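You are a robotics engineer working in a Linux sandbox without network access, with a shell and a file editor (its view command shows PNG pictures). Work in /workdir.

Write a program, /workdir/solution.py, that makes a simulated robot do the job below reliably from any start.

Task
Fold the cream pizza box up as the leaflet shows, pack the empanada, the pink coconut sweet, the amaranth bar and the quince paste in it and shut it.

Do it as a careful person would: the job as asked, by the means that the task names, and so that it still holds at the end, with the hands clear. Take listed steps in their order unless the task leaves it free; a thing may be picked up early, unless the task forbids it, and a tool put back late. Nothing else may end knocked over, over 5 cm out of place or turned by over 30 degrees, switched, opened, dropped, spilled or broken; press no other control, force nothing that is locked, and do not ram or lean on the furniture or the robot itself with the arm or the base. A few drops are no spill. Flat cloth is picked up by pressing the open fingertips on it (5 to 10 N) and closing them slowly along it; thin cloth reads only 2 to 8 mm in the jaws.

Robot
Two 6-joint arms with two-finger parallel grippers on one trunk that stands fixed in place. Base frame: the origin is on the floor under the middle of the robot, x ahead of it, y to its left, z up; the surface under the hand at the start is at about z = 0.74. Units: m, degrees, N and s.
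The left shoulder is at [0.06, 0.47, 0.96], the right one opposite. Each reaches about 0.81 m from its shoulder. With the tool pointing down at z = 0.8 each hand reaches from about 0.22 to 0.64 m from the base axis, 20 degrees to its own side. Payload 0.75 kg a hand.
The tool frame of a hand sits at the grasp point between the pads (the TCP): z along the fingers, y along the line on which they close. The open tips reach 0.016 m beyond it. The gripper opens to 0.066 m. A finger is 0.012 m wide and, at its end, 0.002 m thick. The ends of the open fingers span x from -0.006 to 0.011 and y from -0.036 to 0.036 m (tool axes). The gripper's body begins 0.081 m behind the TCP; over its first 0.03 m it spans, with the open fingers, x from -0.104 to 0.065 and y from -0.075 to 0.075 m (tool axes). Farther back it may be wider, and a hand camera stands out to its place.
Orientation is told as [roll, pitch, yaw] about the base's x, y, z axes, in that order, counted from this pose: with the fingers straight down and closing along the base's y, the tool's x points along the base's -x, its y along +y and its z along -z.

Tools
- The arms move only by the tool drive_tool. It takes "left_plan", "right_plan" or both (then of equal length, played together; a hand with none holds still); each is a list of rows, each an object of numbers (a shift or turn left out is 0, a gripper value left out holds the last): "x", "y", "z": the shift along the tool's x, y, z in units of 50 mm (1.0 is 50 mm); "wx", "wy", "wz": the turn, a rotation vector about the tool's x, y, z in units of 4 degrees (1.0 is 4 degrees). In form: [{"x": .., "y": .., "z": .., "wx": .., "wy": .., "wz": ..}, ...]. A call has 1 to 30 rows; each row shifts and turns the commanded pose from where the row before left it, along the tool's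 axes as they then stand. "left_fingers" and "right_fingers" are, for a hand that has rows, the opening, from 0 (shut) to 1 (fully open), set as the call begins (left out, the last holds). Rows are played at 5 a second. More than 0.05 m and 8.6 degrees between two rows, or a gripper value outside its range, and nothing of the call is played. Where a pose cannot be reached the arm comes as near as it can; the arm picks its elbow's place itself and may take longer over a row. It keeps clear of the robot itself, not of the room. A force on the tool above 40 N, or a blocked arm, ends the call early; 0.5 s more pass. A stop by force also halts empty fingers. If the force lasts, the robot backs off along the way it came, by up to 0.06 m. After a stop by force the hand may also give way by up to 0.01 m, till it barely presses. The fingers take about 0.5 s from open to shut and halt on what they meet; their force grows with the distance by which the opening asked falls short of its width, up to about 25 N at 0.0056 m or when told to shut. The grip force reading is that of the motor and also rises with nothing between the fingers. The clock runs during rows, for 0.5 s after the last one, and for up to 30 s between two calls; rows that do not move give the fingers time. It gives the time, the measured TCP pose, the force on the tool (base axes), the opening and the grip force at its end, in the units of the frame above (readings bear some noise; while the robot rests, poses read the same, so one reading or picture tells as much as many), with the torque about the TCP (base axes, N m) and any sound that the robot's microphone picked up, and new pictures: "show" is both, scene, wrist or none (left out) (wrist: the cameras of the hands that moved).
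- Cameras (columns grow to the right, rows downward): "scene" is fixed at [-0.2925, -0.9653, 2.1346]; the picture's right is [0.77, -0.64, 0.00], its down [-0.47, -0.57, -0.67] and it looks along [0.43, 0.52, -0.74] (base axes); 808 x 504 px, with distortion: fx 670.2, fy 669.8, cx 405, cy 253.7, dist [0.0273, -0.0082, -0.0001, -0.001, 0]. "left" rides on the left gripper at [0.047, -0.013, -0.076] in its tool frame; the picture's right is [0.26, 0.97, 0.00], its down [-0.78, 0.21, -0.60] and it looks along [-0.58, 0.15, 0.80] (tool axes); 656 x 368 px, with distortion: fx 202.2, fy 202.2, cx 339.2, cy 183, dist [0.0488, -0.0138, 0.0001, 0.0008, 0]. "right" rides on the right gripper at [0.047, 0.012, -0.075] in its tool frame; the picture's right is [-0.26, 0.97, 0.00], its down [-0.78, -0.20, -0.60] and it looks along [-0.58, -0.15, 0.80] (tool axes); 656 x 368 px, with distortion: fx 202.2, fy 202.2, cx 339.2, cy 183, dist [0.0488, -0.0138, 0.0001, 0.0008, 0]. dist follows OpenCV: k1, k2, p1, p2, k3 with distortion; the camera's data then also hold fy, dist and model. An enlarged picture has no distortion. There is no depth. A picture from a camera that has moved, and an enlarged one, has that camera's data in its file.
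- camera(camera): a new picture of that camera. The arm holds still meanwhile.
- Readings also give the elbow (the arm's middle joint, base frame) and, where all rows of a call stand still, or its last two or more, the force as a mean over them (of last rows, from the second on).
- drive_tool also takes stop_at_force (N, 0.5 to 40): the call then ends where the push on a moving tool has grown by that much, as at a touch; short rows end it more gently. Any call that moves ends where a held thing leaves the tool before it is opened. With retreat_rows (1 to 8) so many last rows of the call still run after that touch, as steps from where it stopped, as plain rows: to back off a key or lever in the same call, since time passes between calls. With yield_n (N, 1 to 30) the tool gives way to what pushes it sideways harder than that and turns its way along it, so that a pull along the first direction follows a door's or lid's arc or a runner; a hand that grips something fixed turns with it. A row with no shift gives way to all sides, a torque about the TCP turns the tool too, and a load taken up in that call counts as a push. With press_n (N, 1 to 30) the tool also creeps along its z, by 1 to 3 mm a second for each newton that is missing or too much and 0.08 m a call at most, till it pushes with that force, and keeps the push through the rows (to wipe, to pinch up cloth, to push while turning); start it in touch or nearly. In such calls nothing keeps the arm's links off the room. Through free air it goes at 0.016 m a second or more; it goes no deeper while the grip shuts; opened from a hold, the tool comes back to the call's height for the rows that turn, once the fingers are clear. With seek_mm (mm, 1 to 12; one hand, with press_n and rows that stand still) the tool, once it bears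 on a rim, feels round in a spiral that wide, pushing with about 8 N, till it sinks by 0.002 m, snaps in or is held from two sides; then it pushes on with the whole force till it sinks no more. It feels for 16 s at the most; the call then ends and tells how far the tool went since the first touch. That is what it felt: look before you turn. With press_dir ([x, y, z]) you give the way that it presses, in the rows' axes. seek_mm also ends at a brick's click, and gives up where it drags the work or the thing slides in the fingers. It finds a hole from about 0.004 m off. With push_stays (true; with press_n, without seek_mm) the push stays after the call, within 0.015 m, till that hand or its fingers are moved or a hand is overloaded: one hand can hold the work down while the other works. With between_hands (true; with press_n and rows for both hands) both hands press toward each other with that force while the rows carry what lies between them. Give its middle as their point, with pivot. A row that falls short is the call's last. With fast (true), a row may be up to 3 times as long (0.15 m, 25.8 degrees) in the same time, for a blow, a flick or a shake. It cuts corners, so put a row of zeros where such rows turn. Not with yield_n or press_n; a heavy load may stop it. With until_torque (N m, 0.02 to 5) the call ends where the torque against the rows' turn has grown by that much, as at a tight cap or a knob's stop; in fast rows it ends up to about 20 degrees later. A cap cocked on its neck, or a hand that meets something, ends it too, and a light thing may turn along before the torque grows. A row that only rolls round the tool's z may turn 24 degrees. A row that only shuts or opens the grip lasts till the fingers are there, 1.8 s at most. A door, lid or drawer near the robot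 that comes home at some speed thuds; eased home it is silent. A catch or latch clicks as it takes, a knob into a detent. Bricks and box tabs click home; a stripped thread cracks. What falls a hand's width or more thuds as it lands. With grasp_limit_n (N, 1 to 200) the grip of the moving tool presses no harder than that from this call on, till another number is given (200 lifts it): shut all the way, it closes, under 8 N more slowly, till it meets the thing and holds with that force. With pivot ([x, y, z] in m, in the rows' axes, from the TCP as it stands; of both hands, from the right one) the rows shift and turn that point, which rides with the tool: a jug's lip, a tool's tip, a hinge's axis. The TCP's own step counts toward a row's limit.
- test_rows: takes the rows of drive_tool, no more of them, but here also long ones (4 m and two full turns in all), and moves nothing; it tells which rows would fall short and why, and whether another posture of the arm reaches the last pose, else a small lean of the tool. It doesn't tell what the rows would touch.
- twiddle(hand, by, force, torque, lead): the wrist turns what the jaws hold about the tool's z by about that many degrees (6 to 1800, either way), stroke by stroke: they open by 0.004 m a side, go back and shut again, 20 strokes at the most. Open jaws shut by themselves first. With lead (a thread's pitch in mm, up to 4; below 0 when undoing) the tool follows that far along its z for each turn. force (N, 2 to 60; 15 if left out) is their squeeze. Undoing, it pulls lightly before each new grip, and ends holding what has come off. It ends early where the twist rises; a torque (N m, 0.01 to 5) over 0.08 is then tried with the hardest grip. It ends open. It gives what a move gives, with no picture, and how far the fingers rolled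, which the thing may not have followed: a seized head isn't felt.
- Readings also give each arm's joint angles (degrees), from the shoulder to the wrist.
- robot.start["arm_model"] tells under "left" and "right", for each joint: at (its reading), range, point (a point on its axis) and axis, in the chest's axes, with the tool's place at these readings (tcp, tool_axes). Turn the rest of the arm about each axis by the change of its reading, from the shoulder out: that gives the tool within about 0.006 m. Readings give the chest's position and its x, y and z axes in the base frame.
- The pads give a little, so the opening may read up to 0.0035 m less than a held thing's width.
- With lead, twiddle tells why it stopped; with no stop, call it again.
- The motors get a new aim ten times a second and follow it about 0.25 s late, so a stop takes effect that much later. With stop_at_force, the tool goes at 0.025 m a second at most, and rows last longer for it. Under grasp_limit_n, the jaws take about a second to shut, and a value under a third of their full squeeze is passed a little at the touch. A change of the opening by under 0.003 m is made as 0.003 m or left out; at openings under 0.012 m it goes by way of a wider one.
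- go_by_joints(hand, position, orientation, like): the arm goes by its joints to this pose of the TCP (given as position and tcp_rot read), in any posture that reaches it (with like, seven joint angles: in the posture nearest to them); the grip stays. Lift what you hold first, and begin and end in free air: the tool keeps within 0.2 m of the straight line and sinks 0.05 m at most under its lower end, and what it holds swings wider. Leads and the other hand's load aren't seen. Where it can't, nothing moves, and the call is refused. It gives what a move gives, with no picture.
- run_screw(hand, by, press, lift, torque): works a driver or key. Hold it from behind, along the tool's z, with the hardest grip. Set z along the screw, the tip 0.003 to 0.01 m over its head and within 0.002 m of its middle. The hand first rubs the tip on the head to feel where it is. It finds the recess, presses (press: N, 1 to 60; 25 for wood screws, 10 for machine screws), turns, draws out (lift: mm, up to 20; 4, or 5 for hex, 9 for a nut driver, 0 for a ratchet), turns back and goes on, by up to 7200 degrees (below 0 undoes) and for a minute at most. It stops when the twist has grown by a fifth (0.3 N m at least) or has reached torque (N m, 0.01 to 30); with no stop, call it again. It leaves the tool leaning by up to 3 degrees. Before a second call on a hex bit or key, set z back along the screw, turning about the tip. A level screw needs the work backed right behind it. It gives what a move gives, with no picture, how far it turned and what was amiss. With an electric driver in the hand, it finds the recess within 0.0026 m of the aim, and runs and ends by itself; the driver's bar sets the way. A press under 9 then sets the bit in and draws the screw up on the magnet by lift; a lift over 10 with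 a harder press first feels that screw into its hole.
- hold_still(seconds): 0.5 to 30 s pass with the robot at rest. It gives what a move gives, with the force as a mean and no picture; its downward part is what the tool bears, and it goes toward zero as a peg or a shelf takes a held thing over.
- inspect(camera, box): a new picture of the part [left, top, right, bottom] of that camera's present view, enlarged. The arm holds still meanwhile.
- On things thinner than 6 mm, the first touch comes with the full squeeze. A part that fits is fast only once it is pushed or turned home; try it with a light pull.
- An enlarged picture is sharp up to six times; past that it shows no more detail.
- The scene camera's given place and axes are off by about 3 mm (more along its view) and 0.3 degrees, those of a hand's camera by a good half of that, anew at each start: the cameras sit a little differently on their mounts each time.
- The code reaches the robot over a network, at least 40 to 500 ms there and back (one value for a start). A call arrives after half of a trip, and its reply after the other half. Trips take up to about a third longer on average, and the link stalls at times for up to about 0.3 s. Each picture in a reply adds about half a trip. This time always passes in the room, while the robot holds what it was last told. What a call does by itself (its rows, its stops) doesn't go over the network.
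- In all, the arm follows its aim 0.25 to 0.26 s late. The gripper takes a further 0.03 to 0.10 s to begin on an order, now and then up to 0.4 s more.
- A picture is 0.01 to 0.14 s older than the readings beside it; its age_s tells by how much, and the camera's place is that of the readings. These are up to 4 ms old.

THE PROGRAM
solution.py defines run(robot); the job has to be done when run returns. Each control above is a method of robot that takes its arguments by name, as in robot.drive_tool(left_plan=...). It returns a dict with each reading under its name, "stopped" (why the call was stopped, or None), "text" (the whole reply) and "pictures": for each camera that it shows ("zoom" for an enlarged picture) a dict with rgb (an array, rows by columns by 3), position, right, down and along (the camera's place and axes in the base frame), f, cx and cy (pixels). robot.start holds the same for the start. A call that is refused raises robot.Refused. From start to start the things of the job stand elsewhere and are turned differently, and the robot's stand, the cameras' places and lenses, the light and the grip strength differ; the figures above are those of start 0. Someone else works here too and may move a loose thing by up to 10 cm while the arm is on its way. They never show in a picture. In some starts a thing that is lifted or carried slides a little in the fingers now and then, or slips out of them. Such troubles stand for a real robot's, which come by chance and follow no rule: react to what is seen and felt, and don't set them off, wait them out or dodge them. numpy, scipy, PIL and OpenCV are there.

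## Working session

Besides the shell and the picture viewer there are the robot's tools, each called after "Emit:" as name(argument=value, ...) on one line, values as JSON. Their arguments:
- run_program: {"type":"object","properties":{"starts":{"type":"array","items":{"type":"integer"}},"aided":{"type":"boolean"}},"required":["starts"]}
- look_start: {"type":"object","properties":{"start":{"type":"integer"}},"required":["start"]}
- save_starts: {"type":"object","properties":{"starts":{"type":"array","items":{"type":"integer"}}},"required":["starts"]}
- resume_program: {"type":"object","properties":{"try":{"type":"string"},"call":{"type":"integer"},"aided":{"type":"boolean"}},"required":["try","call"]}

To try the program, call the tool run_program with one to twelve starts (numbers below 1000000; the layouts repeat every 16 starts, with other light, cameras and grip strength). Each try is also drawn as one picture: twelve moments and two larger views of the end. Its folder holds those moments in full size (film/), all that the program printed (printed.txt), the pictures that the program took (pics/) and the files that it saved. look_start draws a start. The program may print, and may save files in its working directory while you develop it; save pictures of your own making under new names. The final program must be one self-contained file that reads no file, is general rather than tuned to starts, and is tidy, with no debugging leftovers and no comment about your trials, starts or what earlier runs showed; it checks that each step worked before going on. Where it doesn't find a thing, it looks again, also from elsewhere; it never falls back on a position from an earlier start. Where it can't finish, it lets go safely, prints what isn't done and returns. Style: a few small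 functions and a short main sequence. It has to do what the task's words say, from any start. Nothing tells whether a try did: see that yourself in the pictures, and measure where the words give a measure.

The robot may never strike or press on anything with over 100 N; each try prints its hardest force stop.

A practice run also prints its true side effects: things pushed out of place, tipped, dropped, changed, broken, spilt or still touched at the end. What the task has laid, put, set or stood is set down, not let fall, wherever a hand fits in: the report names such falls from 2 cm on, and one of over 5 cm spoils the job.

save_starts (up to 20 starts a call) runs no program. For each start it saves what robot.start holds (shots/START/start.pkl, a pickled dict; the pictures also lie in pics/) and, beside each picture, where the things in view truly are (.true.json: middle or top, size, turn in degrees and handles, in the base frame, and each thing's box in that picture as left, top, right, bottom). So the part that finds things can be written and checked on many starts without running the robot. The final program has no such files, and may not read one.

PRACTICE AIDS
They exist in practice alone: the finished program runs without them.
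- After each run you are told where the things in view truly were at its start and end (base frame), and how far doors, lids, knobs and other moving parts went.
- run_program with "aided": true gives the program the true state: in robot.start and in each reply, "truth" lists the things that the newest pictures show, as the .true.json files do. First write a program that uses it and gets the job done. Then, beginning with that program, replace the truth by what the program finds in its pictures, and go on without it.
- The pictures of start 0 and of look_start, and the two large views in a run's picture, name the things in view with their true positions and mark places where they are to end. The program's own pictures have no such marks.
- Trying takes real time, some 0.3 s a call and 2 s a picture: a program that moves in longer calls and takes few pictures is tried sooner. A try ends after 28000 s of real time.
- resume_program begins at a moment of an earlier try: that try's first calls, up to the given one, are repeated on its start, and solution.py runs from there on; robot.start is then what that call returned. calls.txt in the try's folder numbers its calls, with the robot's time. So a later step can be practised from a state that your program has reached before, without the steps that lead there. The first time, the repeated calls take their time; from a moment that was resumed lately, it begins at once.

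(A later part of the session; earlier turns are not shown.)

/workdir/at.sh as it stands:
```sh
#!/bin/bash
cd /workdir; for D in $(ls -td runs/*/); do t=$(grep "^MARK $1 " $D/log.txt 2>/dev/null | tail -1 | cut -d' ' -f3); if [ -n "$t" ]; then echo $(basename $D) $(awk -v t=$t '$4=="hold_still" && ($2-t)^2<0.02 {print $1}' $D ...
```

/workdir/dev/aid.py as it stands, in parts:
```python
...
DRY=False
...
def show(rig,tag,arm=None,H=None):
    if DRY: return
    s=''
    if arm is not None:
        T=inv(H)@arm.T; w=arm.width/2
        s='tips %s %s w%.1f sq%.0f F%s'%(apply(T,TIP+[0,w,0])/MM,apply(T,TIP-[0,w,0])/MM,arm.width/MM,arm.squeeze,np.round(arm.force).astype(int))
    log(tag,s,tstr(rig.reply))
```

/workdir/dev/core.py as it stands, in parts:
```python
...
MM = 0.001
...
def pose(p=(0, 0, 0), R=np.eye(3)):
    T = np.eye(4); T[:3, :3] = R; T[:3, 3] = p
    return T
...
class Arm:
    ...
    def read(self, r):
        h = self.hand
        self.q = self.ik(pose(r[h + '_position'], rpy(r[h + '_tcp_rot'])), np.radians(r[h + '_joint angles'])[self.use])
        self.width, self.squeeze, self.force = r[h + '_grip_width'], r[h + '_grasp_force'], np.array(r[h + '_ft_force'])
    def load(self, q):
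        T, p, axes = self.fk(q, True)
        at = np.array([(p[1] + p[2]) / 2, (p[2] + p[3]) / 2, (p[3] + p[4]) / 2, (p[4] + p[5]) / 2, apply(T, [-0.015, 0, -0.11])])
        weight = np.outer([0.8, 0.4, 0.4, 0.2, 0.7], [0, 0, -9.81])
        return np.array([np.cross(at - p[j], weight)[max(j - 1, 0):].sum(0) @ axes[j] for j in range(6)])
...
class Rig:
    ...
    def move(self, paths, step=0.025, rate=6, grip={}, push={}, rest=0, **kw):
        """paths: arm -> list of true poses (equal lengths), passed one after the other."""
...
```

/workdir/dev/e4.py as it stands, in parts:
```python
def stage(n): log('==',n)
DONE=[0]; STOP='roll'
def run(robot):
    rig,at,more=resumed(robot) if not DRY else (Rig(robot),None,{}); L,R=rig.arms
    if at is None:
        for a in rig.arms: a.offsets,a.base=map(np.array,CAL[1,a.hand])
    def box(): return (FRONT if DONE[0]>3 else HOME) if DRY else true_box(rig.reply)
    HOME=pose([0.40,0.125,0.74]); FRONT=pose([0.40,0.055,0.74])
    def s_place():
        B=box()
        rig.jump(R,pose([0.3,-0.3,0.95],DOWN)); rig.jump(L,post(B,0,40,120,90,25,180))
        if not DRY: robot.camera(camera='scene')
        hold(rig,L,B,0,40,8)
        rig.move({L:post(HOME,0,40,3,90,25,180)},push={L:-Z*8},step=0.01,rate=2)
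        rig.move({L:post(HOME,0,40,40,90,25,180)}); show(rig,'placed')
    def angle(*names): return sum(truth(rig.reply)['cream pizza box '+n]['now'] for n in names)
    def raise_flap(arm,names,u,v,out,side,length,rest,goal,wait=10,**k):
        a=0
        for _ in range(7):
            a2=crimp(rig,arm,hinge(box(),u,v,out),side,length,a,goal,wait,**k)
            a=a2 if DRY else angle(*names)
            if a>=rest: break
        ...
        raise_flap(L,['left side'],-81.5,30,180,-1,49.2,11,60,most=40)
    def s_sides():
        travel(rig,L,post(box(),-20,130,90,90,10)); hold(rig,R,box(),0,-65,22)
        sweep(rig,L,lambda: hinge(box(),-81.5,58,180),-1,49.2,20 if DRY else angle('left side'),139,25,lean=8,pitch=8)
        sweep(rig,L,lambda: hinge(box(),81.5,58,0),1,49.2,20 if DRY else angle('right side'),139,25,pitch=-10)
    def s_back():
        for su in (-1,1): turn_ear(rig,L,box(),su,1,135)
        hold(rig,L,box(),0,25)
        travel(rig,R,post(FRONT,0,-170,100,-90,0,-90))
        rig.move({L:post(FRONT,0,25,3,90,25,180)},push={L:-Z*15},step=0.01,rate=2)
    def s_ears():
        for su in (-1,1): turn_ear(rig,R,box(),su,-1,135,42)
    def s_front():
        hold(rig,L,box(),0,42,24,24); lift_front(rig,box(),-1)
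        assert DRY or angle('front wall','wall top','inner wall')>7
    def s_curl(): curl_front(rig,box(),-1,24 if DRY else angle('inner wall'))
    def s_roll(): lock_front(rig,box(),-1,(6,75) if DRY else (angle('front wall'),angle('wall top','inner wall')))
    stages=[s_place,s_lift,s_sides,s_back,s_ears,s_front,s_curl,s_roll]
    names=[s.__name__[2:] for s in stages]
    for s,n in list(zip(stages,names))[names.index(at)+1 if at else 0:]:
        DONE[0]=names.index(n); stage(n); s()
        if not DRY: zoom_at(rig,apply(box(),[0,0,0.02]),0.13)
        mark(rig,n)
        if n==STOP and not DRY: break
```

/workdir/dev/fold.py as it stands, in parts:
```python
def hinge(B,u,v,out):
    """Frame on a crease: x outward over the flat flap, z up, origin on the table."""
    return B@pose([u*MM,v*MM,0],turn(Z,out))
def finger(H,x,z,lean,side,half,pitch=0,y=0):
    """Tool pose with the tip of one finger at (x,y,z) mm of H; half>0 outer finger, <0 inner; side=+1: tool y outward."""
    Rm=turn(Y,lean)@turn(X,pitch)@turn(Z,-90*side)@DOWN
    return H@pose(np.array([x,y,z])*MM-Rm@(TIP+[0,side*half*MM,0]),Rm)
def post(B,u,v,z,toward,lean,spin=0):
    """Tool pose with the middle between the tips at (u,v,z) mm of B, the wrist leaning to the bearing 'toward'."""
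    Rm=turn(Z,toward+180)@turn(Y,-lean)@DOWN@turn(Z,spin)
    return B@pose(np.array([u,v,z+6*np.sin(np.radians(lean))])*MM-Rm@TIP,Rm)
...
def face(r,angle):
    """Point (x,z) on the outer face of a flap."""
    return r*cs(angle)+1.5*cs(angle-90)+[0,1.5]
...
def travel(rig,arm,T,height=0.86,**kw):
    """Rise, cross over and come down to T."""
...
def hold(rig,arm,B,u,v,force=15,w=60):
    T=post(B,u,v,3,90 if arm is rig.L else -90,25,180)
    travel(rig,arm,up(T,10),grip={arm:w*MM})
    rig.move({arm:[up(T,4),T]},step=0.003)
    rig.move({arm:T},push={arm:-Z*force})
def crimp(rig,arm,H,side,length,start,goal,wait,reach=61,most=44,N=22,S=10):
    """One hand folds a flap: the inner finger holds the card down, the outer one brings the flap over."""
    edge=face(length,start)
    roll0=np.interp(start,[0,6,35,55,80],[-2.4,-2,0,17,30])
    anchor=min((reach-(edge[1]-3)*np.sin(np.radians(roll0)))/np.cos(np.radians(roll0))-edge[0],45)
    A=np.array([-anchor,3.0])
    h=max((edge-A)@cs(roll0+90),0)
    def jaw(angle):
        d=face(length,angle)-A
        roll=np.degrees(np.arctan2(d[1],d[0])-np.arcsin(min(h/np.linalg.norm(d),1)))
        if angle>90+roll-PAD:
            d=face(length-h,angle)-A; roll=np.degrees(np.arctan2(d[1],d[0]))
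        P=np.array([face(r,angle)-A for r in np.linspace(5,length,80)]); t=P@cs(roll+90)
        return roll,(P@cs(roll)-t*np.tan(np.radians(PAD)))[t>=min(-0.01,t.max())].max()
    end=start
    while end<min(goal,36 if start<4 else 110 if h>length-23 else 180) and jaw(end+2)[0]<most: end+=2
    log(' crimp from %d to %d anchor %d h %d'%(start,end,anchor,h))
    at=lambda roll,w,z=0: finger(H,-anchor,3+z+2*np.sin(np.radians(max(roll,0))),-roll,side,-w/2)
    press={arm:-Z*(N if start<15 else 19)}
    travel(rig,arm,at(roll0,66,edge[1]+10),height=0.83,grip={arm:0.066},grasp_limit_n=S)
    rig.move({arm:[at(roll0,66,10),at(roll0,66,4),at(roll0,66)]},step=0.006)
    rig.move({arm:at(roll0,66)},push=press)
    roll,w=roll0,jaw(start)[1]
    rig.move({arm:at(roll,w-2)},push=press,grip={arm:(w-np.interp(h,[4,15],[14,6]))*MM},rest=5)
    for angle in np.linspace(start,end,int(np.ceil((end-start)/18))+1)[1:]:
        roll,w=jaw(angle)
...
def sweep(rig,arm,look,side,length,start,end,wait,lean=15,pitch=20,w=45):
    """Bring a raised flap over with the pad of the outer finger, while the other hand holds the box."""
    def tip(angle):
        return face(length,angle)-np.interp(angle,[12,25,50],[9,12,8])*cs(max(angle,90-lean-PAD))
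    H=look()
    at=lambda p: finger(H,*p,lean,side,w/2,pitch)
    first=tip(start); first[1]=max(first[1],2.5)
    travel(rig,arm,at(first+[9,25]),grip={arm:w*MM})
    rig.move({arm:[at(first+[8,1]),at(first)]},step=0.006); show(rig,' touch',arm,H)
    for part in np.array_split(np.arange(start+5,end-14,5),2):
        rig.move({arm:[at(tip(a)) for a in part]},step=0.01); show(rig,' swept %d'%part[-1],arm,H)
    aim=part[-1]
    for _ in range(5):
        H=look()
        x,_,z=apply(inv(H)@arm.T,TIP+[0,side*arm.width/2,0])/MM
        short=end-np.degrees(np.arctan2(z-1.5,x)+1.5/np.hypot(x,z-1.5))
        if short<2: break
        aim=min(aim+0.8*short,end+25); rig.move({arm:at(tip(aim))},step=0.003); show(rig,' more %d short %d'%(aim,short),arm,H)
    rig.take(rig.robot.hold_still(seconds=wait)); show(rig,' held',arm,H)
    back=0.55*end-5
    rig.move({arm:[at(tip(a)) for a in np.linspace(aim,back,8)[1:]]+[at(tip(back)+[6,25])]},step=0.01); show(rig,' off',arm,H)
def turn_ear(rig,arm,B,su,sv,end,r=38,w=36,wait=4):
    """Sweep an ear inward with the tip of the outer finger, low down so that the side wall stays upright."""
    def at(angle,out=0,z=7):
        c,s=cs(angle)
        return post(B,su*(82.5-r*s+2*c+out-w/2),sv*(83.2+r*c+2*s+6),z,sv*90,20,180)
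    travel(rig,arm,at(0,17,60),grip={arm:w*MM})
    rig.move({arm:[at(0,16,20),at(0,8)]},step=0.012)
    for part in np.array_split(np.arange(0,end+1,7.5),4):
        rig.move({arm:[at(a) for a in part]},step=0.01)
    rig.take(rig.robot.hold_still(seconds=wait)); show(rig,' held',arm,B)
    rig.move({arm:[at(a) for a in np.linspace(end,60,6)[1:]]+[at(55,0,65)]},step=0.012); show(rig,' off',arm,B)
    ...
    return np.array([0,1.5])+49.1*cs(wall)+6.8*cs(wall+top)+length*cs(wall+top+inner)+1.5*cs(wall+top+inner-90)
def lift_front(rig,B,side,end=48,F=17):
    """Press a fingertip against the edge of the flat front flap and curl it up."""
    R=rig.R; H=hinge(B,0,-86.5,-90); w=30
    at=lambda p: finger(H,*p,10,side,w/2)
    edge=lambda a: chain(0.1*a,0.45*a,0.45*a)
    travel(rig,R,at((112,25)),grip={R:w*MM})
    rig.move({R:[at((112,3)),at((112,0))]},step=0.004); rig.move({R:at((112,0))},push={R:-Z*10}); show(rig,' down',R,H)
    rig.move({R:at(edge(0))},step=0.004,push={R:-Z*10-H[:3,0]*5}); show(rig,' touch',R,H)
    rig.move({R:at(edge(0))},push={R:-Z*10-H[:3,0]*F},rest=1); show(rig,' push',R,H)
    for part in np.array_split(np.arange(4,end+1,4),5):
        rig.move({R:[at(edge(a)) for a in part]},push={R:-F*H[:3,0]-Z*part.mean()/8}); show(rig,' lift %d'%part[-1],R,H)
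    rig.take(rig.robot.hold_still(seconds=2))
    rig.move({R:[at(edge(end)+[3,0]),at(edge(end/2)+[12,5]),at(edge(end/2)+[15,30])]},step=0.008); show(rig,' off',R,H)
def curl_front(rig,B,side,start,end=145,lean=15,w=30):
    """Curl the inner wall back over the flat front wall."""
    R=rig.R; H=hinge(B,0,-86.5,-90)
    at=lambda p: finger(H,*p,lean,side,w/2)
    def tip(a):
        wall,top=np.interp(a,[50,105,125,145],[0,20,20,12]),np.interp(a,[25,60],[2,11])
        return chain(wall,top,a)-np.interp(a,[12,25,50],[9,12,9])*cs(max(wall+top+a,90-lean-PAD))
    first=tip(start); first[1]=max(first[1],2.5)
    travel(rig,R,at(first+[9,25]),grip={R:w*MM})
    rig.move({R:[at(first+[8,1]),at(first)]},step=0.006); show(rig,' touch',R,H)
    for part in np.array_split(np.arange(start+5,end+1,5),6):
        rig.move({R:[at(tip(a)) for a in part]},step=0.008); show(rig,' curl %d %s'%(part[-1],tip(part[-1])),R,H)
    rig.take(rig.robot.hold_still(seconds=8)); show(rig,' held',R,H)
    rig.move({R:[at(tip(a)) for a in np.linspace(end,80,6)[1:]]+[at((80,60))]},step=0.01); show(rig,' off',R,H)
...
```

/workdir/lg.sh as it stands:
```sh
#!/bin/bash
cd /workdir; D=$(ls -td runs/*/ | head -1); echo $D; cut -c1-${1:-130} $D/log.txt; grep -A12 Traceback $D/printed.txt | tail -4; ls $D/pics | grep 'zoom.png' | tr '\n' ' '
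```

```bash
cd /workdir && ./lg.sh 170
```

```text
runs/035_start1/
== sides
 touch tips [ 2.   0.1 10.2] [47.9  0.2  3.7] w46.4 sq0 F[-9  8  4] box(405,111,741|1 t0) 
 swept 67 tips [-18.3  -1.8  40.1] [26.6 -2.  34.6] w45.2 sq3 F[-10   3  -6] box(407,111,741|1 t0) SL55 
 swept 122 tips [-61.6  -0.4  44.6] [-17.6  -0.3  38.7] w44.4 sq2 F[-12   9   3] box(407,111,741|0 t0) SL116 
 more 141 short 24 tips [-72.1   0.4  36.7] [-27.5   0.3  30.6] w45.0 sq2 F[-16  11   9] box(407,111,741|0 t0) SL136 FL-10 BL-3 
 more 144 short 3 tips [-73.7   0.2  35.5] [-28.9   0.   29.4] w45.2 sq3 F[-17  12  11] box(407,111,741|0 t0) SL139 FL-14 BL-7 
 held tips [-75.4   0.7  34.1] [-30.8   0.9  28. ] w45.0 sq3 F[-8  6  9] box(408,110,741|0 t0) SL141 FL-18 BL-14 
 off tips [-22.3  -1.5  70.8] [21.1 -1.3 64.8] w43.8 sq0 F[ 8 -8 -6] box(408,110,741|0 t0) SL84 FL-7 BL0 
 touch tips [45.3  1.2  3.5] [ 2.6  1.2 14.8] w44.2 sq0 F[ 24 -11  -6] box(408,110,741|0 t0) 
 swept 66 tips [20.9  5.5 35.7] [-22.4   5.   47.1] w44.8 sq2 F[ 24 -10  -8] box(404,112,742|1 t1) SR56 
 swept 121 tips [-12.5   5.1  42.8] [-55.8   4.8  53.4] w44.6 sq2 F[20 -6 -1] box(404,112,741|2 t0) SR100 
 more 151 short 37 tips [-24.8   1.5  34.3] [-68.4   1.5  44.4] w44.8 sq3 F[21 -8  2] box(404,112,741|2 t0) SR129 FR-12 
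 more 159 short 9 tips [-27.2   0.9  31.3] [-69.8   0.8  41.3] w43.8 sq0 F[10  0 15] box(404,112,741|2 t0) SR135 FR-22 
 more 163 short 4 tips [-27.5   0.7  29.8] [-69.9   0.5  39.7] w43.6 sq0 F[14 -2 18] box(404,112,741|2 t0) SR136 FR-25 BR-3 
 more 164 short 2 tips [-27.7   0.7  29.6] [-70.1   0.5  39.5] w43.6 sq0 F[12 -2 19] box(404,112,741|2 t0) 
 more 164 short 2 tips [-27.9   0.7  29.5] [-70.3   0.5  39.3] w43.6 sq0 F[11 -1 19] box(404,112,741|2 t0) BR-5 
 held tips [-29.3   0.5  29. ] [-72.    0.4  39. ] w43.8 sq0 F[ 4  3 17] box(403,111,741|2 t0) SR139 FR-28 BR-9 
 off tips [19.5  0.2 66.1] [-22.8   0.5  77.4] w43.8 sq0 F[-5  2 -7] box(403,111,741|2 t0) SR83 FR-14 BR-1 
MARK sides 153.6 box(403,111,741|2 t0) SL84 SR83 FL-7 FR-14 BR-1 FW1 WT0 IW0 BW0 WR0 
== back
 held tips [-53.5  65.4   9.2] [-17.5  65.1   9.2] w36.0 sq0 F[-4  5  4] box(403,111,741|2 t0) SL79 BL132 
 off tips [-53.6 113.5  65.9] [-17.6 113.5  65.8] w36.0 sq0 F[-3  0 -7] box(403,111,741|2 t0) BL76 
 held tips [17.1 64.8  8.6] [53.1 64.9  8.5] w36.0 sq0 F[-7  6  4] box(403,111,741|2 t0) SR76 BR134 
 off tips [ 14.9 113.4  65.6] [ 50.9 113.2  65.6] w36.0 sq0 F[-3  0 -7] box(403,111,741|2 t0) BR77 
MARK back 221.1 box(406,62,741|1 t0) SL79 SR76 FL-7 FR-14 BL76 BR77 FW0 WT0 IW0 BW0 
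== ears
 held tips [-14.7 -62.9   8.1] [-50.7 -63.    8.1] w36.0 sq0 F[-5 -9  4] box(406,59,741|1 t0) FL138 
 off tips [ -13.2 -116.    65. ] [ -49.2 -115.9   64.9] w36.0 sq0 F[ 1  0 -8] box(406,59,741|1 t0) SL77 FL80 
STOPPED stopped in row 2 (right hand): the force on the tool passed its limit at 40 N (the reading
 held tips [ 54.3 -56.6  24.6] [ 18.3 -56.9  23.8] w36.0 sq0 F[ -9 -10   3] box(407,60,742|2 t0) FR-4 
 off tips [  51.  -110.9   79.8] [  15.  -111.    79.1] w36.0 sq0 F[ 2  2 -6] box(407,60,742|2 t0) 
MARK ears 271.5 box(407,60,742|2 t0) SL77 SR76 FL80 FR-4 BL76 BR77 FW0 WT0 IW0 BW0 
== front
 down tips [83.7  0.3  5.8] [113.4   0.2   0.6] w30.2 sq1 F[ 1  1 13] box(406,60,741|2 t0) BR68 
 touch tips [73.  -1.5  6.5] [104.1  -1.5   1. ] w31.6 sq4 F[-10 -19  10] box(406,60,741|2 t0) 
 push tips [ 47.7 -12.4   9. ] [ 78.6 -11.5   2.5] w31.6 sq3 F[ -7 -14   5] box(404,85,741|-1 t0) 
 lift 12 tips [ 45.5 -14.6  16.4] [ 76.6 -13.8   9.8] w31.8 sq3 F[11  4 -8] box(403,87,741|-1 t0) FW4 WT2 
 lift 24 tips [ 44.5 -17.3  25.2] [ 75.1 -16.4  18.7] w31.2 sq2 F[ 4 -4 -8] box(403,87,741|-1 t0) WT7 IW6 
 lift 32 tips [ 42.9 -17.7  29.6] [ 73.5 -16.9  23.1] w31.2 sq2 F[ 3 -5 -9] box(403,87,741|-1 t0) WT9 IW8 
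 lift 40 tips [ 40.8 -18.4  34.4] [ 71.6 -17.6  28. ] w31.4 sq2 F[ 2 -7 -8] box(403,87,741|-2 t0) WT12 IW11 
 lift 48 tips [ 37.6 -19.1  39.7] [ 68.5 -18.2  33.4] w31.6 sq3 F[ 3 -5 -9] box(402,87,741|-2 t0) WT16 IW14 
 off tips [86.8 -1.  57.2] [116.7  -1.   51.9] w30.4 sq0 F[ 2  4 -7] box(402,87,741|-2 t0) FW0 WT3 IW-1 
  File "solution.py", line 381, in s_front
    assert DRY or angle('front wall','wall top','inner wall')>7
           ^^^^^^^^^^^^^^^^^^^^^^^^^^^^^^^^^^^^^^^^^^^^^^^^^^^^
AssertionError
083_zoom.png 118_zoom.png 143_zoom.png 
```

```bash
cd /workdir && python3 - <<'E'
s=open('dev/fold.py').read()
s=s.replace("def turn_ear(rig,arm,B,su,sv,end,r=38,w=36,wait=4):","def turn_ear(rig,arm,B,su,sv,wall,ear,end,r=38,w=40,wait=4):")
s=s.replace("""    travel(rig,arm,at(0,17,60),grip={arm:w*MM})
    rig.move({arm:[at(0,16,20),at(0,8)]},step=0.012)""","""    splay=(r+12)*np.sin(np.radians(max(-ear,0))); out=47*np.cos(np.radians(wall))+splay+9
    travel(rig,arm,at(0,out,60),grip={arm:w*MM})
    rig.move({arm:[at(0,out,25),at(0,8+splay)]},step=0.012)""")
i=s.index('def lift_front'); j=s.index('def curl_front')
s=s[:i]+'''def nudge(rig,arm,H,side,start,w=30):
    """Push a side wall in until its ears stand on the floor of the box."""
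    at=lambda p: finger(H,*p,8,side,w/2)
    travel(rig,arm,at(face(49,start)+[9,12]),grip={arm:w*MM})
    rig.move({arm:[at(face(49,start)+[8,-9]),at((-4,40))]},step=0.006,rest=2); show(rig,' nudged',arm,H)
    rig.move({arm:[at((14,42)),at((16,65))]},step=0.01); show(rig,' off')
'''+s[j:]
open('dev/fold.py','w').write(s)
s=open('dev/e4.py').read()
s=s.replace("turn_ear(rig,L,box(),su,1,135)","turn_ear(rig,L,box(),su,1,*ear(su,'back'),135)").replace("turn_ear(rig,R,box(),su,-1,135,42)","turn_ear(rig,R,box(),su,-1,*ear(su,'front'),135,42)")
s=s.replace("    def s_back():","    def ear(su,n):\n        lr='left' if su<0 else 'right'\n        return (78,-10) if DRY else (angle(lr+' side'),angle(lr+' '+n+' ear'))\n    def s_back():")
s=s.replace("""        hold(rig,L,box(),0,42,24,24); lift_front(rig,box(),-1)
""","""        for su in (1,-1): nudge(rig,R,hinge(box(),su*81.5,-60,90-90*su),su,ear(su,'front')[0])
        raise_flap(R,['wall top','inner wall'],0,-142.4,-90,-1,48.4,11,60,most=40)
        hold(rig,L,box(),0,42,24,24)
""")
open('dev/e4.py','w').write(s)
E
./mk.sh core.py aid.py cal.py fold.py e4.py && python3 dry.py | tail -6; ./at.sh back
```

```text
13:42:51
place      
lift       
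sides      l platf=14 sweep:270<s_sides:364
back       
ears       
front      
035_start1 92Traceback (most recent call last):
  File "/workdir/dry.py", line 60, in <module>
    try: G['run'](Stub(pickle.load(open('/workdir/shots/1/start.pkl','rb'))))
         ~~~~~~~~^^^^^^^^^^^^^^^^^^^^^^^^^^^^^^^^^^^^^^^^^^^^^^^^^^^^^^^^^^^^
  File "solution.py", line 386, in run
    DONE[0]=names.index(n); stage(n); s()
                                      ~^^
  File "solution.py", line 377, in s_front
    for su in (1,-1): nudge(rig,R,hinge(box(),su*81.5,-60,90-90*su),su,ear(su,'front')[0])
                      ~~~~~^^^^^^^^^^^^^^^^^^^^^^^^^^^^^^^^^^^^^^^^^^^^^^^^^^^^^^^^^^^^^^^
  File "solution.py", line 300, in nudge
    travel(rig,arm,at(face(49,start)+[9,12]),grip={arm:w*MM})
    ~~~~~~^^^^^^^^^^^^^^^^^^^^^^^^^^^^^^^^^^^^^^^^^^^^^^^^^^^
  File "solution.py", line 217, in travel
    rig.move({arm:[arm.true(qa+(qb-qa)*(i+1)/n) for i in range(n)]+[T]},step=0.03,rate=7,**kw)
    ~~~~~~~~^^^^^^^^^^^^^^^^^^^^^^^^^^^^^^^^^^^^^^^^^^^^^^^^^^^^^^^^^^^^^^^^^^^^^^^^^^^^^^^^^^
  File "solution.py", line 130, in move
    if gap(a.true(q), T)[0] > 1e-3: raise RuntimeError(f'{a.hand} out of reach {T[:3,3]*1000} {np.degrees(q)}')
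                                    ^^^^^^^^^^^^^^^^^^^^^^^^^^^^^^^^^^^^^^^^^^^^^^^^^^^^^^^^^^^^^^^^^^^^^^^^^^^
RuntimeError: right out of reach [468.7 -31.7 883. ] [ 47.4  62.3  20.7   1.5  95.6 137.1]
```

```bash
cd /workdir && python3 - <<'E'
import pickle
s=pickle.load(open('shots/1/start.pkl','rb')); print(s['arm_model']['right']['range'])
E
sed -i "s/90-90\*su),su,ear(su,'front')/90-90*su),-su,ear(su,'front')/" dev/e4.py; ./mk.sh core.py aid.py cal.py fold.py e4.py && python3 dry.py | tail -4
```

```text
[[-175.0, 175.0], [-104.0, 70.0], [0.0, 0.0], [2.0, 178.0], [-175.0, 175.0], [-105.0, 126.0], [-175.0, 175.0]]
13:43:04
sides      l platf=14 sweep:270<s_sides:364
back       
ears       
front      Traceback (most recent call last):
  File "/workdir/dry.py", line 60, in <module>
    try: G['run'](Stub(pickle.load(open('/workdir/shots/1/start.pkl','rb'))))
         ~~~~~~~~^^^^^^^^^^^^^^^^^^^^^^^^^^^^^^^^^^^^^^^^^^^^^^^^^^^^^^^^^^^^
  File "solution.py", line 386, in run
    DONE[0]=names.index(n); stage(n); s()
                                      ~^^
  File "solution.py", line 377, in s_front
    for su in (1,-1): nudge(rig,R,hinge(box(),su*81.5,-60,90-90*su),-su,ear(su,'front')[0])
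                      ~~~~~^^^^^^^^^^^^^^^^^^^^^^^^^^^^^^^^^^^^^^^^^^^^^^^^^^^^^^^^^^^^^^^^
  File "solution.py", line 300, in nudge
    travel(rig,arm,at(face(49,start)+[9,12]),grip={arm:w*MM})
    ~~~~~~^^^^^^^^^^^^^^^^^^^^^^^^^^^^^^^^^^^^^^^^^^^^^^^^^^^
  File "solution.py", line 217, in travel
    rig.move({arm:[arm.true(qa+(qb-qa)*(i+1)/n) for i in range(n)]+[T]},step=0.03,rate=7,**kw)
    ~~~~~~~~^^^^^^^^^^^^^^^^^^^^^^^^^^^^^^^^^^^^^^^^^^^^^^^^^^^^^^^^^^^^^^^^^^^^^^^^^^^^^^^^^^
  File "solution.py", line 130, in move
    if gap(a.true(q), T)[0] > 1e-3: raise RuntimeError(f'{a.hand} out of reach {T[:3,3]*1000} {np.degrees(q)}')
                                    ^^^^^^^^^^^^^^^^^^^^^^^^^^^^^^^^^^^^^^^^^^^^^^^^^^^^^^^^^^^^^^^^^^^^^^^^^^^
RuntimeError: right out of reach [466.8 -28.1 883.1] [ 47.7  62.2  20.7   1.5  95.6 -42.6]
```

```bash
cd /workdir && python3 - <<'E'
s=open('dev/fold.py').read()
i=s.index('def nudge'); j=s.index('def curl_front')
s=s[:i]+'''def nudge(rig,arm,B,su,w=40):
    """Push a side wall in until its ears stand on the floor of the box."""
    at=lambda out,z: post(B,su*(83+out-w/2),-52,z,-90,20,180)
    travel(rig,arm,at(22,65),height=0.82,grip={arm:w*MM})
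    rig.move({arm:[at(22,38),at(-7,38)]},step=0.008,rest=2); show(rig,' nudged',arm,B)
    rig.move({arm:[at(16,38),at(16,70)]},step=0.012); show(rig,' off')
'''+s[j:]
open('dev/fold.py','w').write(s)
s=open('dev/e4.py').read()
s=s.replace("        for su in (1,-1): nudge(rig,R,hinge(box(),su*81.5,-60,90-90*su),-su,ear(su,'front')[0])\n","")
s=s.replace("turn_ear(rig,R,box(),su,-1,*ear(su,'front'),135,42)","turn_ear(rig,R,box(),su,-1,*ear(su,'front'),135,42); nudge(rig,R,box(),su)")
open('dev/e4.py','w').write(s)
E
./mk.sh core.py aid.py cal.py fold.py e4.py && python3 dry.py | tail -5
```

```text
13:43:26
back       
ears       
front      
curl       
roll       apart=26 lock_front:330<s_roll:381
```

Emit:
resume_program(try="035_start1", call=92, aided=true)

```text
start 1: the program crashed; ended at 313 s after 46 calls; force stops 0; side effects: sweet box is still touched; sweet box front is still touched; sweet box inner is still touched; picture: runs/036_start1/film.png
truly, at the start (base frame, m): cream pizza box middle [0.428, 0.063, 0.741], turned 1.0 degrees; empanada middle [0.444, -0.359, 0.759], turned -163.0 degrees; cream pizza box inside top [0.428, 0.065, 0.743], turned 1.0 degrees; pink coconut sweet middle [0.413, -0.279, 0.759], turned 107.0 degrees; amaranth bar middle [0.512, -0.249, 0.758], turned -167.0 degrees; quince paste middle [0.542, -0.328, 0.758], turned -159.0 degrees; cream pizza box left side middle [0.322, 0.062, 0.741], turned to 0.0 degrees (shut 90.0, open 0.0); sweets board middle [0.478, -0.303, 0.744], turned 107.0 degrees; cream pizza box left front ear middle [0.323, -0.05, 0.741], turned to -0.0 degrees (shut 90.0, open 0.0); cream pizza box front wall middle [0.429, -0.048, 0.741], turned to -0.0 degrees (shut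 90.0, open 0.0); cream pizza box wall top middle [0.429, -0.076, 0.741], turned to -0.0 degrees (shut 90.0, open 0.0); cream pizza box left back ear middle [0.321, 0.173, 0.741], turned to 0.0 degrees (shut 90.0, open 0.0); cream pizza box back wall middle [0.427, 0.175, 0.741], turned to -0.0 degrees (shut 90.0, open 0.0); cream pizza box inner wall middle [0.43, -0.103, 0.741], turned to 0.0 degrees (shut 90.0, open 0.0); cream pizza box right side middle [0.534, 0.065, 0.741], turned to 0.0 degrees (shut 90.0, open 0.0); cream pizza box right front ear middle [0.535, -0.048, 0.741], turned to -0.0 degrees (shut 90.0, open 0.0)
truly, at the end (base frame, m): cream pizza box middle [0.404, 0.057, 0.741], turned 0.0 degrees; empanada middle [0.444, -0.359, 0.759], turned -163.0 degrees; cream pizza box inside top [0.404, 0.059, 0.743], turned 0.0 degrees; pink coconut sweet middle [0.413, -0.279, 0.759], turned 107.0 degrees; amaranth bar middle [0.512, -0.249, 0.758], turned -167.0 degrees; quince paste middle [0.542, -0.328, 0.758], turned -159.0 degrees; cream pizza box inner wall middle [0.405, -0.104, 0.758], turned to 25.0 degrees (shut 90.0, open 0.0); cream pizza box wall top middle [0.405, -0.082, 0.742], turned to 13.5 degrees (shut 90.0, open 0.0); cream pizza box front wall middle [0.405, -0.054, 0.741], turned to -0.1 degrees (shut 90.0, open 0.0); cream pizza box back wall middle [0.404, 0.168, 0.741], turned to 0.0 degrees (shut 90.0, open 0.0); cream pizza box left back ear middle [0.347, 0.147, 0.768], turned to 75.7 degrees (shut 90.0, open 0.0); cream pizza box right front ear middle [0.46, -0.03, 0.769], turned to 81.0 degrees (shut 90.0, open 0.0); cream pizza box right back ear middle [0.462, 0.147, 0.769], turned to 76.8 degrees (shut 90.0, open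 0.0); cream pizza box left front ear middle [0.35, -0.031, 0.769], turned to 80.0 degrees (shut 90.0, open 0.0); cream pizza box left side middle [0.321, 0.057, 0.766], turned to 84.7 degrees (shut 90.0, open 0.0); cream pizza box right side middle [0.489, 0.058, 0.766], turned to 83.1 degrees (shut 90.0, open 0.0)
truly, parts that move: cream pizza box left side turns from 90 (shut) to 0 (open) degrees: 0 at the start, 0 to 141.4 on the way, 84.7 at the end; cream pizza box left front ear turns from 90 (shut) to 0 (open) degrees: -0 at the start, -18.3 to 138.9 on the way, 80 at the end; cream pizza box front wall turns from 90 (shut) to 0 (open) degrees: -0 at the start, -0.1 to 0.6 on the way, -0.1 at the end; cream pizza box wall top turns from 90 (shut) to 0 (open) degrees: -0 at the start, -0 to 14.8 on the way, 13.5 at the end; cream pizza box left back ear turns from 90 (shut) to 0 (open) degrees: 0 at the start, -14.3 to 132.1 on the way, 75.7 at the end; cream pizza box back wall turns from 90 (shut) to 0 (open) degrees: -0 at the start, -0.8 to -0 on the way, 0 at the end; cream pizza box inner wall turns from 90 (shut) to 0 (open) degrees: 0 at the start, 0 to 25 on the way, 25 at the end; cream pizza box right side turns from 90 (shut) to 0 (open) degrees: 0 at the start, 0 to 138.8 on the way, 83.1 at the end
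Traceback (most recent call last):
  File "solution.py", line 385, in run
    DONE[0]=names.index(n); stage(n); s()
                                      ~^^
  File "solution.py", line 377, in s_front
    raise_flap(R,['wall top','inner wall'],0,-142.4,-90,-1,48.4,11,60,most=40)
    ~~~~~~~~~~^^^^^^^^^^^^^^^^^^^^^^^^^^^^^^^^^^^^^^^^^^^^^^^^^^^^^^^^^^^^^^^^
  File "solution.py", line 356, in raise_flap
    a2=crimp(rig,arm,hinge(box(),u,v,out),side,length,a,goal,wait,**k)
  File "solution.py", line 249, in crimp
    r=rig.move({arm:at(roll,w-2)},push=press,rate=4,grip={arm:(w-np.interp(h,[4,15],[14,6]))*MM})
  File "solution.py", line 130, in move
    if gap(a.true(q), T)[0] > 1e-3: raise RuntimeError(f'{a.hand} out of reach {T[:3,3]*1000} {np.degrees(q)}')
                                    ^^^^^^^^^^^^^^^^^^^^^^^^^^^^^^^^^^^^^^^^^^^^^^^^^^^^^^^^^^^^^^^^^^^^^^^^^^^
RuntimeError: right out of reach [408.2 -86.6 772. ] [ 56.9  69.7  26.2 -22.6 105.1  54.5]
```

```bash
cd /workdir && ./lg.sh 150
```

```text
runs/036_start1/
== ears
 held tips [-10.3 -61.    9.5] [-50.1 -61.2   9.5] w39.8 sq0 F[-5 -9  2] box(406,59,741|1 t0) SL77 FL139 
 off tips [ -10.3 -115.3   64.5] [ -50.3 -115.4   64.6] w40.0 sq0 F[ 1  2 -6] box(406,59,741|1 t0) FL80 
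 nudged tips [-40.8 -50.5  39.8] [-81.6 -50.9  40.2] w40.8 sq2 F[-13 -13   4] box(406,59,741|1 t0) SL92 
 off  box(406,59,741|1 t0) SL85 
 held tips [ 52.1 -60.6   8.5] [ 12.3 -60.7   8.5] w39.8 sq0 F[ -8 -10   4] box(406,59,741|1 t0) FR141 
 off tips [  49.7 -115.1   65.5] [   9.7 -115.1   65.6] w40.0 sq0 F[-1  0 -7] box(406,58,741|1 t0) FR81 
 nudged tips [ 79.8 -55.9  39.5] [ 39.2 -55.6  39.2] w40.6 sq1 F[17 16 -6] box(405,58,741|0 t0) SR92 
 off  box(405,58,741|0 t0) SR83 
MARK ears 285.8 box(405,58,741|0 t0) SL85 SR83 FL80 FR81 BL76 BR77 FW0 WT0 IW0 BW0 
== front
 crimp from 0 to 36 anchor 12 h 0
  to 36 roll 26 w 58.5 tips [-11.7  -1.4   3.8] [40.6 -1.8 29. ] w58.0 sq9 F[-12 -20  22] box(404,57,741|0 t0) WT15 IW20 
  off  box(404,57,741|0 t0) WT0 IW4 
 crimp from 4 to 56 anchor 12 h 2
    raise_flap(R,['wall top','inner wall'],0,-142.4,-90,-1,48.4,11,60,most=40)
    ~~~~~~~~~~^^^^^^^^^^^^^^^^^^^^^^^^^^^^^^^^^^^^^^^^^^^^^^^^^^^^^^^^^^^^^^^^
  File "solution.py", line 356, in raise_flap
    a2=crimp(rig,arm,hinge(box(),u,v,out),side,length,a,goal,wait,**k)
153_zoom.png 
```

```bash
cd /workdir && sed -i "s/48.4,11,60,most=40)/48.4,2,60,most=40)/; s/'inner wall')>7/'inner wall')>2/; s/curl_front(rig,box(),-1,24 if DRY else angle('inner wall'))/curl_front(rig,box(),-1,5 if DRY else angle('inner wall'))/" dev/e4.py && python3 - <<'E'
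s=open('/workdir/dev/fold.py').read()
s=s.replace("""    first=tip(start); first[1]=max(first[1],2.5)
    travel(rig,R,at(first+[9,25]),grip={R:w*MM})
    rig.move({R:[at(first+[8,1]),at(first)]},step=0.006)""","""    first=tip(start); first[1]=max(first[1],0.5)
    travel(rig,R,at(first+[14,25]),grip={R:w*MM})
    rig.move({R:[at(first+[12,0]),at(first)]},step=0.006)""").replace("end=145,lean=15,w=30","end=150,lean=25,w=30")
open('/workdir/dev/fold.py','w').write(s)
E
./mk.sh core.py aid.py cal.py fold.py e4.py && python3 dry.py | tail -3; ./at.sh ears
```

```text
13:50:52
front      
curl       
roll       apart=26 lock_front:330<s_roll:381
036_start1 121
```

Emit:
resume_program(try="036_start1", call=121, aided=true)

```text
start 1: the program ran to its end; ended at 369 s after 49 calls; force stops 0; side effects: sweet box is still touched; picture: runs/037_start1/film.png
truly, at the start (base frame, m): cream pizza box middle [0.428, 0.063, 0.741], turned 1.0 degrees; empanada middle [0.444, -0.359, 0.759], turned -163.0 degrees; cream pizza box inside top [0.428, 0.065, 0.743], turned 1.0 degrees; pink coconut sweet middle [0.413, -0.279, 0.759], turned 107.0 degrees; amaranth bar middle [0.512, -0.249, 0.758], turned -167.0 degrees; quince paste middle [0.542, -0.328, 0.758], turned -159.0 degrees; cream pizza box left side middle [0.322, 0.062, 0.741], turned to 0.0 degrees (shut 90.0, open 0.0); sweets board middle [0.478, -0.303, 0.744], turned 107.0 degrees; cream pizza box left front ear middle [0.323, -0.05, 0.741], turned to -0.0 degrees (shut 90.0, open 0.0); cream pizza box front wall middle [0.429, -0.048, 0.741], turned to -0.0 degrees (shut 90.0, open 0.0); cream pizza box wall top middle [0.429, -0.076, 0.741], turned to -0.0 degrees (shut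 90.0, open 0.0); cream pizza box left back ear middle [0.321, 0.173, 0.741], turned to 0.0 degrees (shut 90.0, open 0.0); cream pizza box back wall middle [0.427, 0.175, 0.741], turned to -0.0 degrees (shut 90.0, open 0.0); cream pizza box inner wall middle [0.43, -0.103, 0.741], turned to 0.0 degrees (shut 90.0, open 0.0); cream pizza box right side middle [0.534, 0.065, 0.741], turned to 0.0 degrees (shut 90.0, open 0.0); cream pizza box right front ear middle [0.535, -0.048, 0.741], turned to -0.0 degrees (shut 90.0, open 0.0)
truly, at the end (base frame, m): cream pizza box middle [0.405, 0.057, 0.741], turned 0.0 degrees; empanada middle [0.444, -0.359, 0.759], turned -163.0 degrees; cream pizza box inside top [0.405, 0.059, 0.743], turned 0.0 degrees; pink coconut sweet middle [0.413, -0.279, 0.759], turned 107.0 degrees; amaranth bar middle [0.512, -0.249, 0.758], turned -167.0 degrees; quince paste middle [0.542, -0.328, 0.758], turned -159.0 degrees; cream pizza box back wall middle [0.404, 0.169, 0.741], turned to 0.0 degrees (shut 90.0, open 0.0); cream pizza box left back ear middle [0.345, 0.147, 0.77], turned to 75.7 degrees (shut 90.0, open 0.0); cream pizza box right back ear middle [0.464, 0.147, 0.77], turned to 76.7 degrees (shut 90.0, open 0.0); cream pizza box right front ear middle [0.462, -0.03, 0.771], turned to 81.0 degrees (shut 90.0, open 0.0); cream pizza box left front ear middle [0.348, -0.031, 0.771], turned to 80.0 degrees (shut 90.0, open 0.0); cream pizza box front wall middle [0.405, -0.052, 0.751], turned to 22.7 degrees (shut 90.0, open 0.0); cream pizza box wall top middle [0.405, -0.078, 0.762], turned to 1.9 degrees (shut 90.0, open 0.0); cream pizza box inner wall middle [0.405, -0.101, 0.776], turned to 5.9 degrees (shut 90.0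, open 0.0); cream pizza box left side middle [0.319, 0.057, 0.766], turned to 80.3 degrees (shut 90.0, open 0.0); cream pizza box right side middle [0.491, 0.058, 0.766], turned to 79.9 degrees (shut 90.0, open 0.0)
truly, parts that move: cream pizza box left side turns from 90 (shut) to 0 (open) degrees: 0 at the start, 0 to 92 on the way, 80.3 at the end; cream pizza box left front ear turns from 90 (shut) to 0 (open) degrees: -0 at the start, -6.6 to 138.9 on the way, 80 at the end; cream pizza box front wall turns from 90 (shut) to 0 (open) degrees: -0 at the start, -0.1 to 63.5 on the way, 22.7 at the end; cream pizza box wall top turns from 90 (shut) to 0 (open) degrees: -0 at the start, -0 to 15.3 on the way, 1.9 at the end; cream pizza box left back ear turns from 90 (shut) to 0 (open) degrees: 0 at the start, 0 to 75.7 on the way, 75.7 at the end; cream pizza box back wall turns from 90 (shut) to 0 (open) degrees: -0 at the start, -0 to -0 on the way, 0 at the end; cream pizza box inner wall turns from 90 (shut) to 0 (open) degrees: 0 at the start, 0 to 19.8 on the way, 5.9 at the end; cream pizza box right side turns from 90 (shut) to 0 (open) degrees: 0 at the start, 0 to 92 on the way, 79.9 at the end
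```

```bash
cd /workdir && ./lg.sh 160
```

```text
runs/037_start1/
== front
 crimp from 0 to 36 anchor 12 h 0
  to 36 roll 26 w 58.5 tips [-11.3  -1.2   3.9] [40.4 -1.7 29.1] w57.6 sq9 F[-14 -22  22] box(404,57,741|0 t0) WT15 IW20 
  off  box(404,57,741|0 t0) WT1 IW4 
MARK front 310.9 box(404,57,741|0 t0) SL85 SR83 FL80 FR81 BL76 BR77 FW0 WT1 IW4 BW0 LID0 WL0 
== curl
 touch tips [75.3 -0.5 14.2] [102.9  -0.7   1.4] w30.4 sq2 F[-12 -12   9] box(404,57,741|0 t0) 
 curl 28 [92.2 15.8] tips [73.1  0.  23.1] [101.9  -0.3  10.2] w31.6 sq3 F[-2 -8 -7] box(404,57,741|0 t0) WT5 IW8 
 curl 53 [74.2 38.7] tips [51.7  1.3 48.8] [79.7  1.2 36.1] w30.8 sq2 F[ 0 -5 -8] box(404,58,741|0 t0) FW16 WT14 IW16 
 curl 78 [49.3 51.9] tips [25.8  0.6 62.2] [53.6  0.5 49.4] w30.6 sq2 F[-10 -13   2] box(404,58,741|0 t0) FW38 WT11 IW13 
 curl 103 [25.8 50.7] tips [ 2.7  1.6 63.3] [30.6  1.6 50.7] w30.6 sq1 F[ -9 -13   3] box(404,58,741|0 t0) SL82 SR81 FL83 FR83 FW60 WT5 IW6 
 curl 128 [16.4 36.5] tips [-7.3  2.2 48.6] [20.3  2.  35.9] w30.4 sq1 F[ -9 -12   5] box(404,58,741|0 t0) FW64 WT3 
 curl 148 [15.5 21.6] tips [-8.8  1.6 34.6] [18.8  1.6 21.9] w30.4 sq1 F[ -7 -10   5] box(404,58,741|0 t0) FW56 
 held tips [-10.3   1.8  33.7] [17.5  1.7 20.8] w30.6 sq2 F[-4 -8  4] box(404,58,741|0 t0) 
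 off tips [53.5 -2.1 70.7] [80.8 -2.3 58.2] w30.0 sq0 F[10  8 -5] box(404,58,741|0 t0) FL80 FR81 FW34 
MARK curl 340.5 box(404,58,741|0 t0) SL80 SR80 FL80 FR81 BL76 BR77 FW33 WT3 IW6 BW0 LID0 WL0 
== roll
 under tips [-15.5  -0.8  53.9] [41.9 -0.8 21.2] w66.0 sq0 F[-9 -9  2] box(404,58,741|0 t0) FW21 
 raise 57 tips [-27.4  -6.9  64.3] [27.8 -7.  28.1] w66.0 sq0 F[ 4  6 -6] box(404,58,741|0 t0) 
 raise 82 tips [-48.2   1.   88.8] [ 1.8  0.3 45.8] w66.0 sq0 F[-5 -6 -1] box(405,58,741|0 t0) 
 pinch 82 5 (7 43) 0 tips [-37.1  -0.6  78.6] [ 0.9 -0.9 46. ] w50.0 sq0 F[ 7  6 -2] box(405,58,741|0 t0) 
 pinch 82 18 (7 43) 3 tips [-23.2  -7.5  64.2] [13.4 -7.7 34.7] w47.0 sq0 F[ 9 10 -6] box(405,58,741|0 t0) 
 pinch 82 98 (7 42) 0 tips [-30.5  -1.7  63.6] [ 3.  -1.5 48. ] w37.0 sq0 F[ -9 -11   2] box(405,58,741|0 t0) 
 pinch 82 110 (6 39) 2 tips [-28.1  -1.8  55.5] [ 4.  -1.6 44.2] w34.0 sq0 F[ -9 -13   2] box(405,58,741|0 t0) 
 pinch 82 122 (6 36) 4 tips [-24.2  -2.2  48.4] [ 5.8 -2.  40.9] w31.0 sq0 F[-10 -14   2] box(405,58,741|0 t0) 
 pinch 83 135 (5 33) 5 tips [-22.1  -2.   41.1] [ 5.6 -1.9 36.9] w28.0 sq0 F[-10 -14   2] box(405,58,741|0 t0) 
 pinch 85 150 (3 29) 4 tips [-18.5  -2.3  32.8] [ 3.5 -2.3 31.9] w22.0 sq0 F[-10 -17   1] box(405,58,741|0 t0) 
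 pinch 87 160 (2 26) 5 tips [-16.4  -2.8  29.2] [ 2.6 -2.8 28.9] w19.0 sq0 F[-12 -17   1] box(405,57,741|0 t0) 
 pinch 89 170 (1 23) 5 tips [-13.3  -2.7  25.3] [ 1.7 -2.6 25.1] w15.0 sq0 F[1 2 2] box(405,57,741|0 t0) 
 pinch 90 180 (1 19) 5 tips [-4.2 -5.3 17.9] [ 5.8 -5.3 17.9] w10.0 sq0 F[ 7 10 -1] box(405,57,741|0 t0) 
 shut tips [-2.6 -1.3 19.4] [-2.6 -1.3 19.4] w0.0 sq17 F[-11 -16   3] box(405,57,741|0 t0) 
['time: 365.1']
 open tips [-16.9  -0.9  19.4] [11.1 -0.8 19.5] w28.0 sq0 F[-6 -9  3] box(405,57,741|0 t0) 
 off tips [-16.   -1.4  79.1] [12.  -1.4 79.2] w28.0 sq0 F[ 0 -1 -6] box(405,57,741|0 t0) 
MARK roll 369.3 box(405,57,741|0 t0) SL80 SR80 FL80 FR81 BL76 BR77 FW23 WT2 IW6 BW0 LID0 WL0 
172_zoom.png 186_zoom.png 208_zoom.png 
```

```bash
cd /workdir && python3 - <<'E'
s=open('/workdir/dev/fold.py').read()
s=s.replace("first=tip(start); first[1]=max(first[1],0.5)\n    travel(rig,R,at(first+[14,25])","first=tip(start); first[1]=max(first[1],2.5)\n    travel(rig,R,at(first+[14,25])").replace("end=150,lean=25,w=30","end=150,lean=12,w=30")
open('/workdir/dev/fold.py','w').write(s)
s=open('/workdir/dev/e4.py').read()
s=s.replace("""        raise_flap(R,['wall top','inner wall'],0,-142.4,-90,-1,48.4,2,60,most=40)
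        hold(rig,L,box(),0,42,24,24)
        assert DRY or angle('front wall','wall top','inner wall')>2
""","").replace("    def s_front():\n","").replace("s_front,","")
s=s.replace("    def s_curl(): curl_front(rig,box(),-1,5 if DRY else angle('inner wall'))","""    def s_curl():
        hold(rig,L,box(),0,42,24,24); curl_front(rig,box(),-1,25 if DRY else angle('inner wall'))
        assert DRY or angle('inner wall')>60""")
s=s.replace("    def s_sides():","    def s_pre(): raise_flap(L,['wall top','inner wall'],0,-142.4,-90,IWSIDE,48.4,24,80,wait=0,most=40)\n    def s_sides():").replace("s_lift,s_sides","s_lift,s_pre,s_sides").replace("DONE[0]>3","DONE[0]>4").replace("STOP='roll'","STOP='roll'; IWSIDE=1")
open('/workdir/dev/e4.py','w').write(s)
E
./mk.sh core.py aid.py cal.py fold.py e4.py && python3 dry.py 2>&1| tail -8; sed -i 's/IWSIDE=1/IWSIDE=-1/' dev/e4.py;  ./mk.sh core.py aid.py cal.py fold.py e4.py && python3 dry.py 2>&1| tail -8
```

```text
13:56:37
    ~~~~~~^^^^^^^^^^^^^^^^^^^^^^^^^^^^^^^^^^^^^^^^^^^^^^^^^^^^^^^^^^^^^^^^^^^^^^^^^^^^^^
  File "solution.py", line 217, in travel
    rig.move({arm:[arm.true(qa+(qb-qa)*(i+1)/n) for i in range(n)]+[T]},step=0.03,rate=7,**kw)
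    ~~~~~~~~^^^^^^^^^^^^^^^^^^^^^^^^^^^^^^^^^^^^^^^^^^^^^^^^^^^^^^^^^^^^^^^^^^^^^^^^^^^^^^^^^^
  File "solution.py", line 130, in move
    if gap(a.true(q), T)[0] > 1e-3: raise RuntimeError(f'{a.hand} out of reach {T[:3,3]*1000} {np.degrees(q)}')
                                    ^^^^^^^^^^^^^^^^^^^^^^^^^^^^^^^^^^^^^^^^^^^^^^^^^^^^^^^^^^^^^^^^^^^^^^^^^^^
RuntimeError: left out of reach [396.5 -38.1 819.9] [  56.2   69.8   12.1    1.1   94.2 -122.5]
13:56:38
    ~~~~~~^^^^^^^^^^^^^^^^^^^^^^^^^^^^^^^^^^^^^^^^^^^^^^^^^^^^^^^^^^^^^^^^^^^^^^^^^^^^^^
  File "solution.py", line 217, in travel
    rig.move({arm:[arm.true(qa+(qb-qa)*(i+1)/n) for i in range(n)]+[T]},step=0.03,rate=7,**kw)
    ~~~~~~~~^^^^^^^^^^^^^^^^^^^^^^^^^^^^^^^^^^^^^^^^^^^^^^^^^^^^^^^^^^^^^^^^^^^^^^^^^^^^^^^^^^
  File "solution.py", line 130, in move
    if gap(a.true(q), T)[0] > 1e-3: raise RuntimeError(f'{a.hand} out of reach {T[:3,3]*1000} {np.degrees(q)}')
                                    ^^^^^^^^^^^^^^^^^^^^^^^^^^^^^^^^^^^^^^^^^^^^^^^^^^^^^^^^^^^^^^^^^^^^^^^^^^^
RuntimeError: left out of reach [401.8 -37.1 820.6] [ 55.7  69.8   1.7   1.1 100.9  56.9]
```

```bash
cd /workdir && python3 - <<'E'
s=open('/workdir/dev/fold.py').read()
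s=s.replace("N=22,S=10):","N=22,S=10,pitch=0):").replace("finger(H,-anchor,3+z+2*np.sin(np.radians(max(roll,0))),-roll,side,-w/2)","finger(H,-anchor,3+z+2*np.sin(np.radians(max(roll,0)))+6*abs(np.sin(np.radians(pitch))),-roll,side,-w/2,pitch)")
open('/workdir/dev/fold.py','w').write(s)
s=open('/workdir/dev/e4.py').read()
s=s.replace("    def s_pre(): raise_flap(L,['wall top','inner wall'],0,-142.4,-90,IWSIDE,48.4,24,80,wait=0,most=40)\n","    def s_pre(): raise_flap(R,['wall top','inner wall'],0,-142.4,-90,-1,48.4,22,80,wait=0,most=38,pitch=PITCH)\n").replace("s_lift,s_pre,s_sides,s_back,","s_lift,s_sides,s_back,s_pre,").replace("DONE[0]>4","DONE[0]>3").replace("IWSIDE=-1","PITCH=15")
s=s.replace("hold(rig,L,box(),0,25)","hold(rig,L,box(),0,42)").replace("post(FRONT,0,25,3","post(FRONT,0,42,3").replace("FRONT=pose([0.40,0.055,0.74])","FRONT=pose([0.385,0.045,0.74])")
open('/workdir/dev/e4.py','w').write(s)
E
./mk.sh core.py aid.py cal.py fold.py e4.py && python3 dry.py 2>&1| tail -8|cut -c1-200; sed -i 's/PITCH=15/PITCH=-15/' dev/e4.py;  ./mk.sh core.py aid.py cal.py fold.py e4.py && python3 dry.py 2>&1| tail -8|cut -c1-200
```

```text
13:57:10
place      
lift       
sides      l platf=14 sweep:270<s_sides:365
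back       
pre        r low=39 crimp:249<raise_flap:356<s_pre:362
ears       
curl       
roll       apart=26 lock_front:330<s_roll:380
13:57:14
  File "solution.py", line 356, in raise_flap
    a2=crimp(rig,arm,hinge(box(),u,v,out),side,length,a,goal,wait,**k)
  File "solution.py", line 249, in crimp
    r=rig.move({arm:at(roll,w-2)},push=press,rate=4,grip={arm:(w-np.interp(h,[4,15],[14,6]))*MM})
  File "solution.py", line 130, in move
    if gap(a.true(q), T)[0] > 1e-3: raise RuntimeError(f'{a.hand} out of reach {T[:3,3]*1000} {np.degrees(q)}')
                                    ^^^^^^^^^^^^^^^^^^^^^^^^^^^^^^^^^^^^^^^^^^^^^^^^^^^^^^^^^^^^^^^^^^^^^^^^^^^
RuntimeError: right out of reach [ 392.  -100.   770.7] [ 52.3  69.7  30.2  -8.7 107.1  55. ]
```

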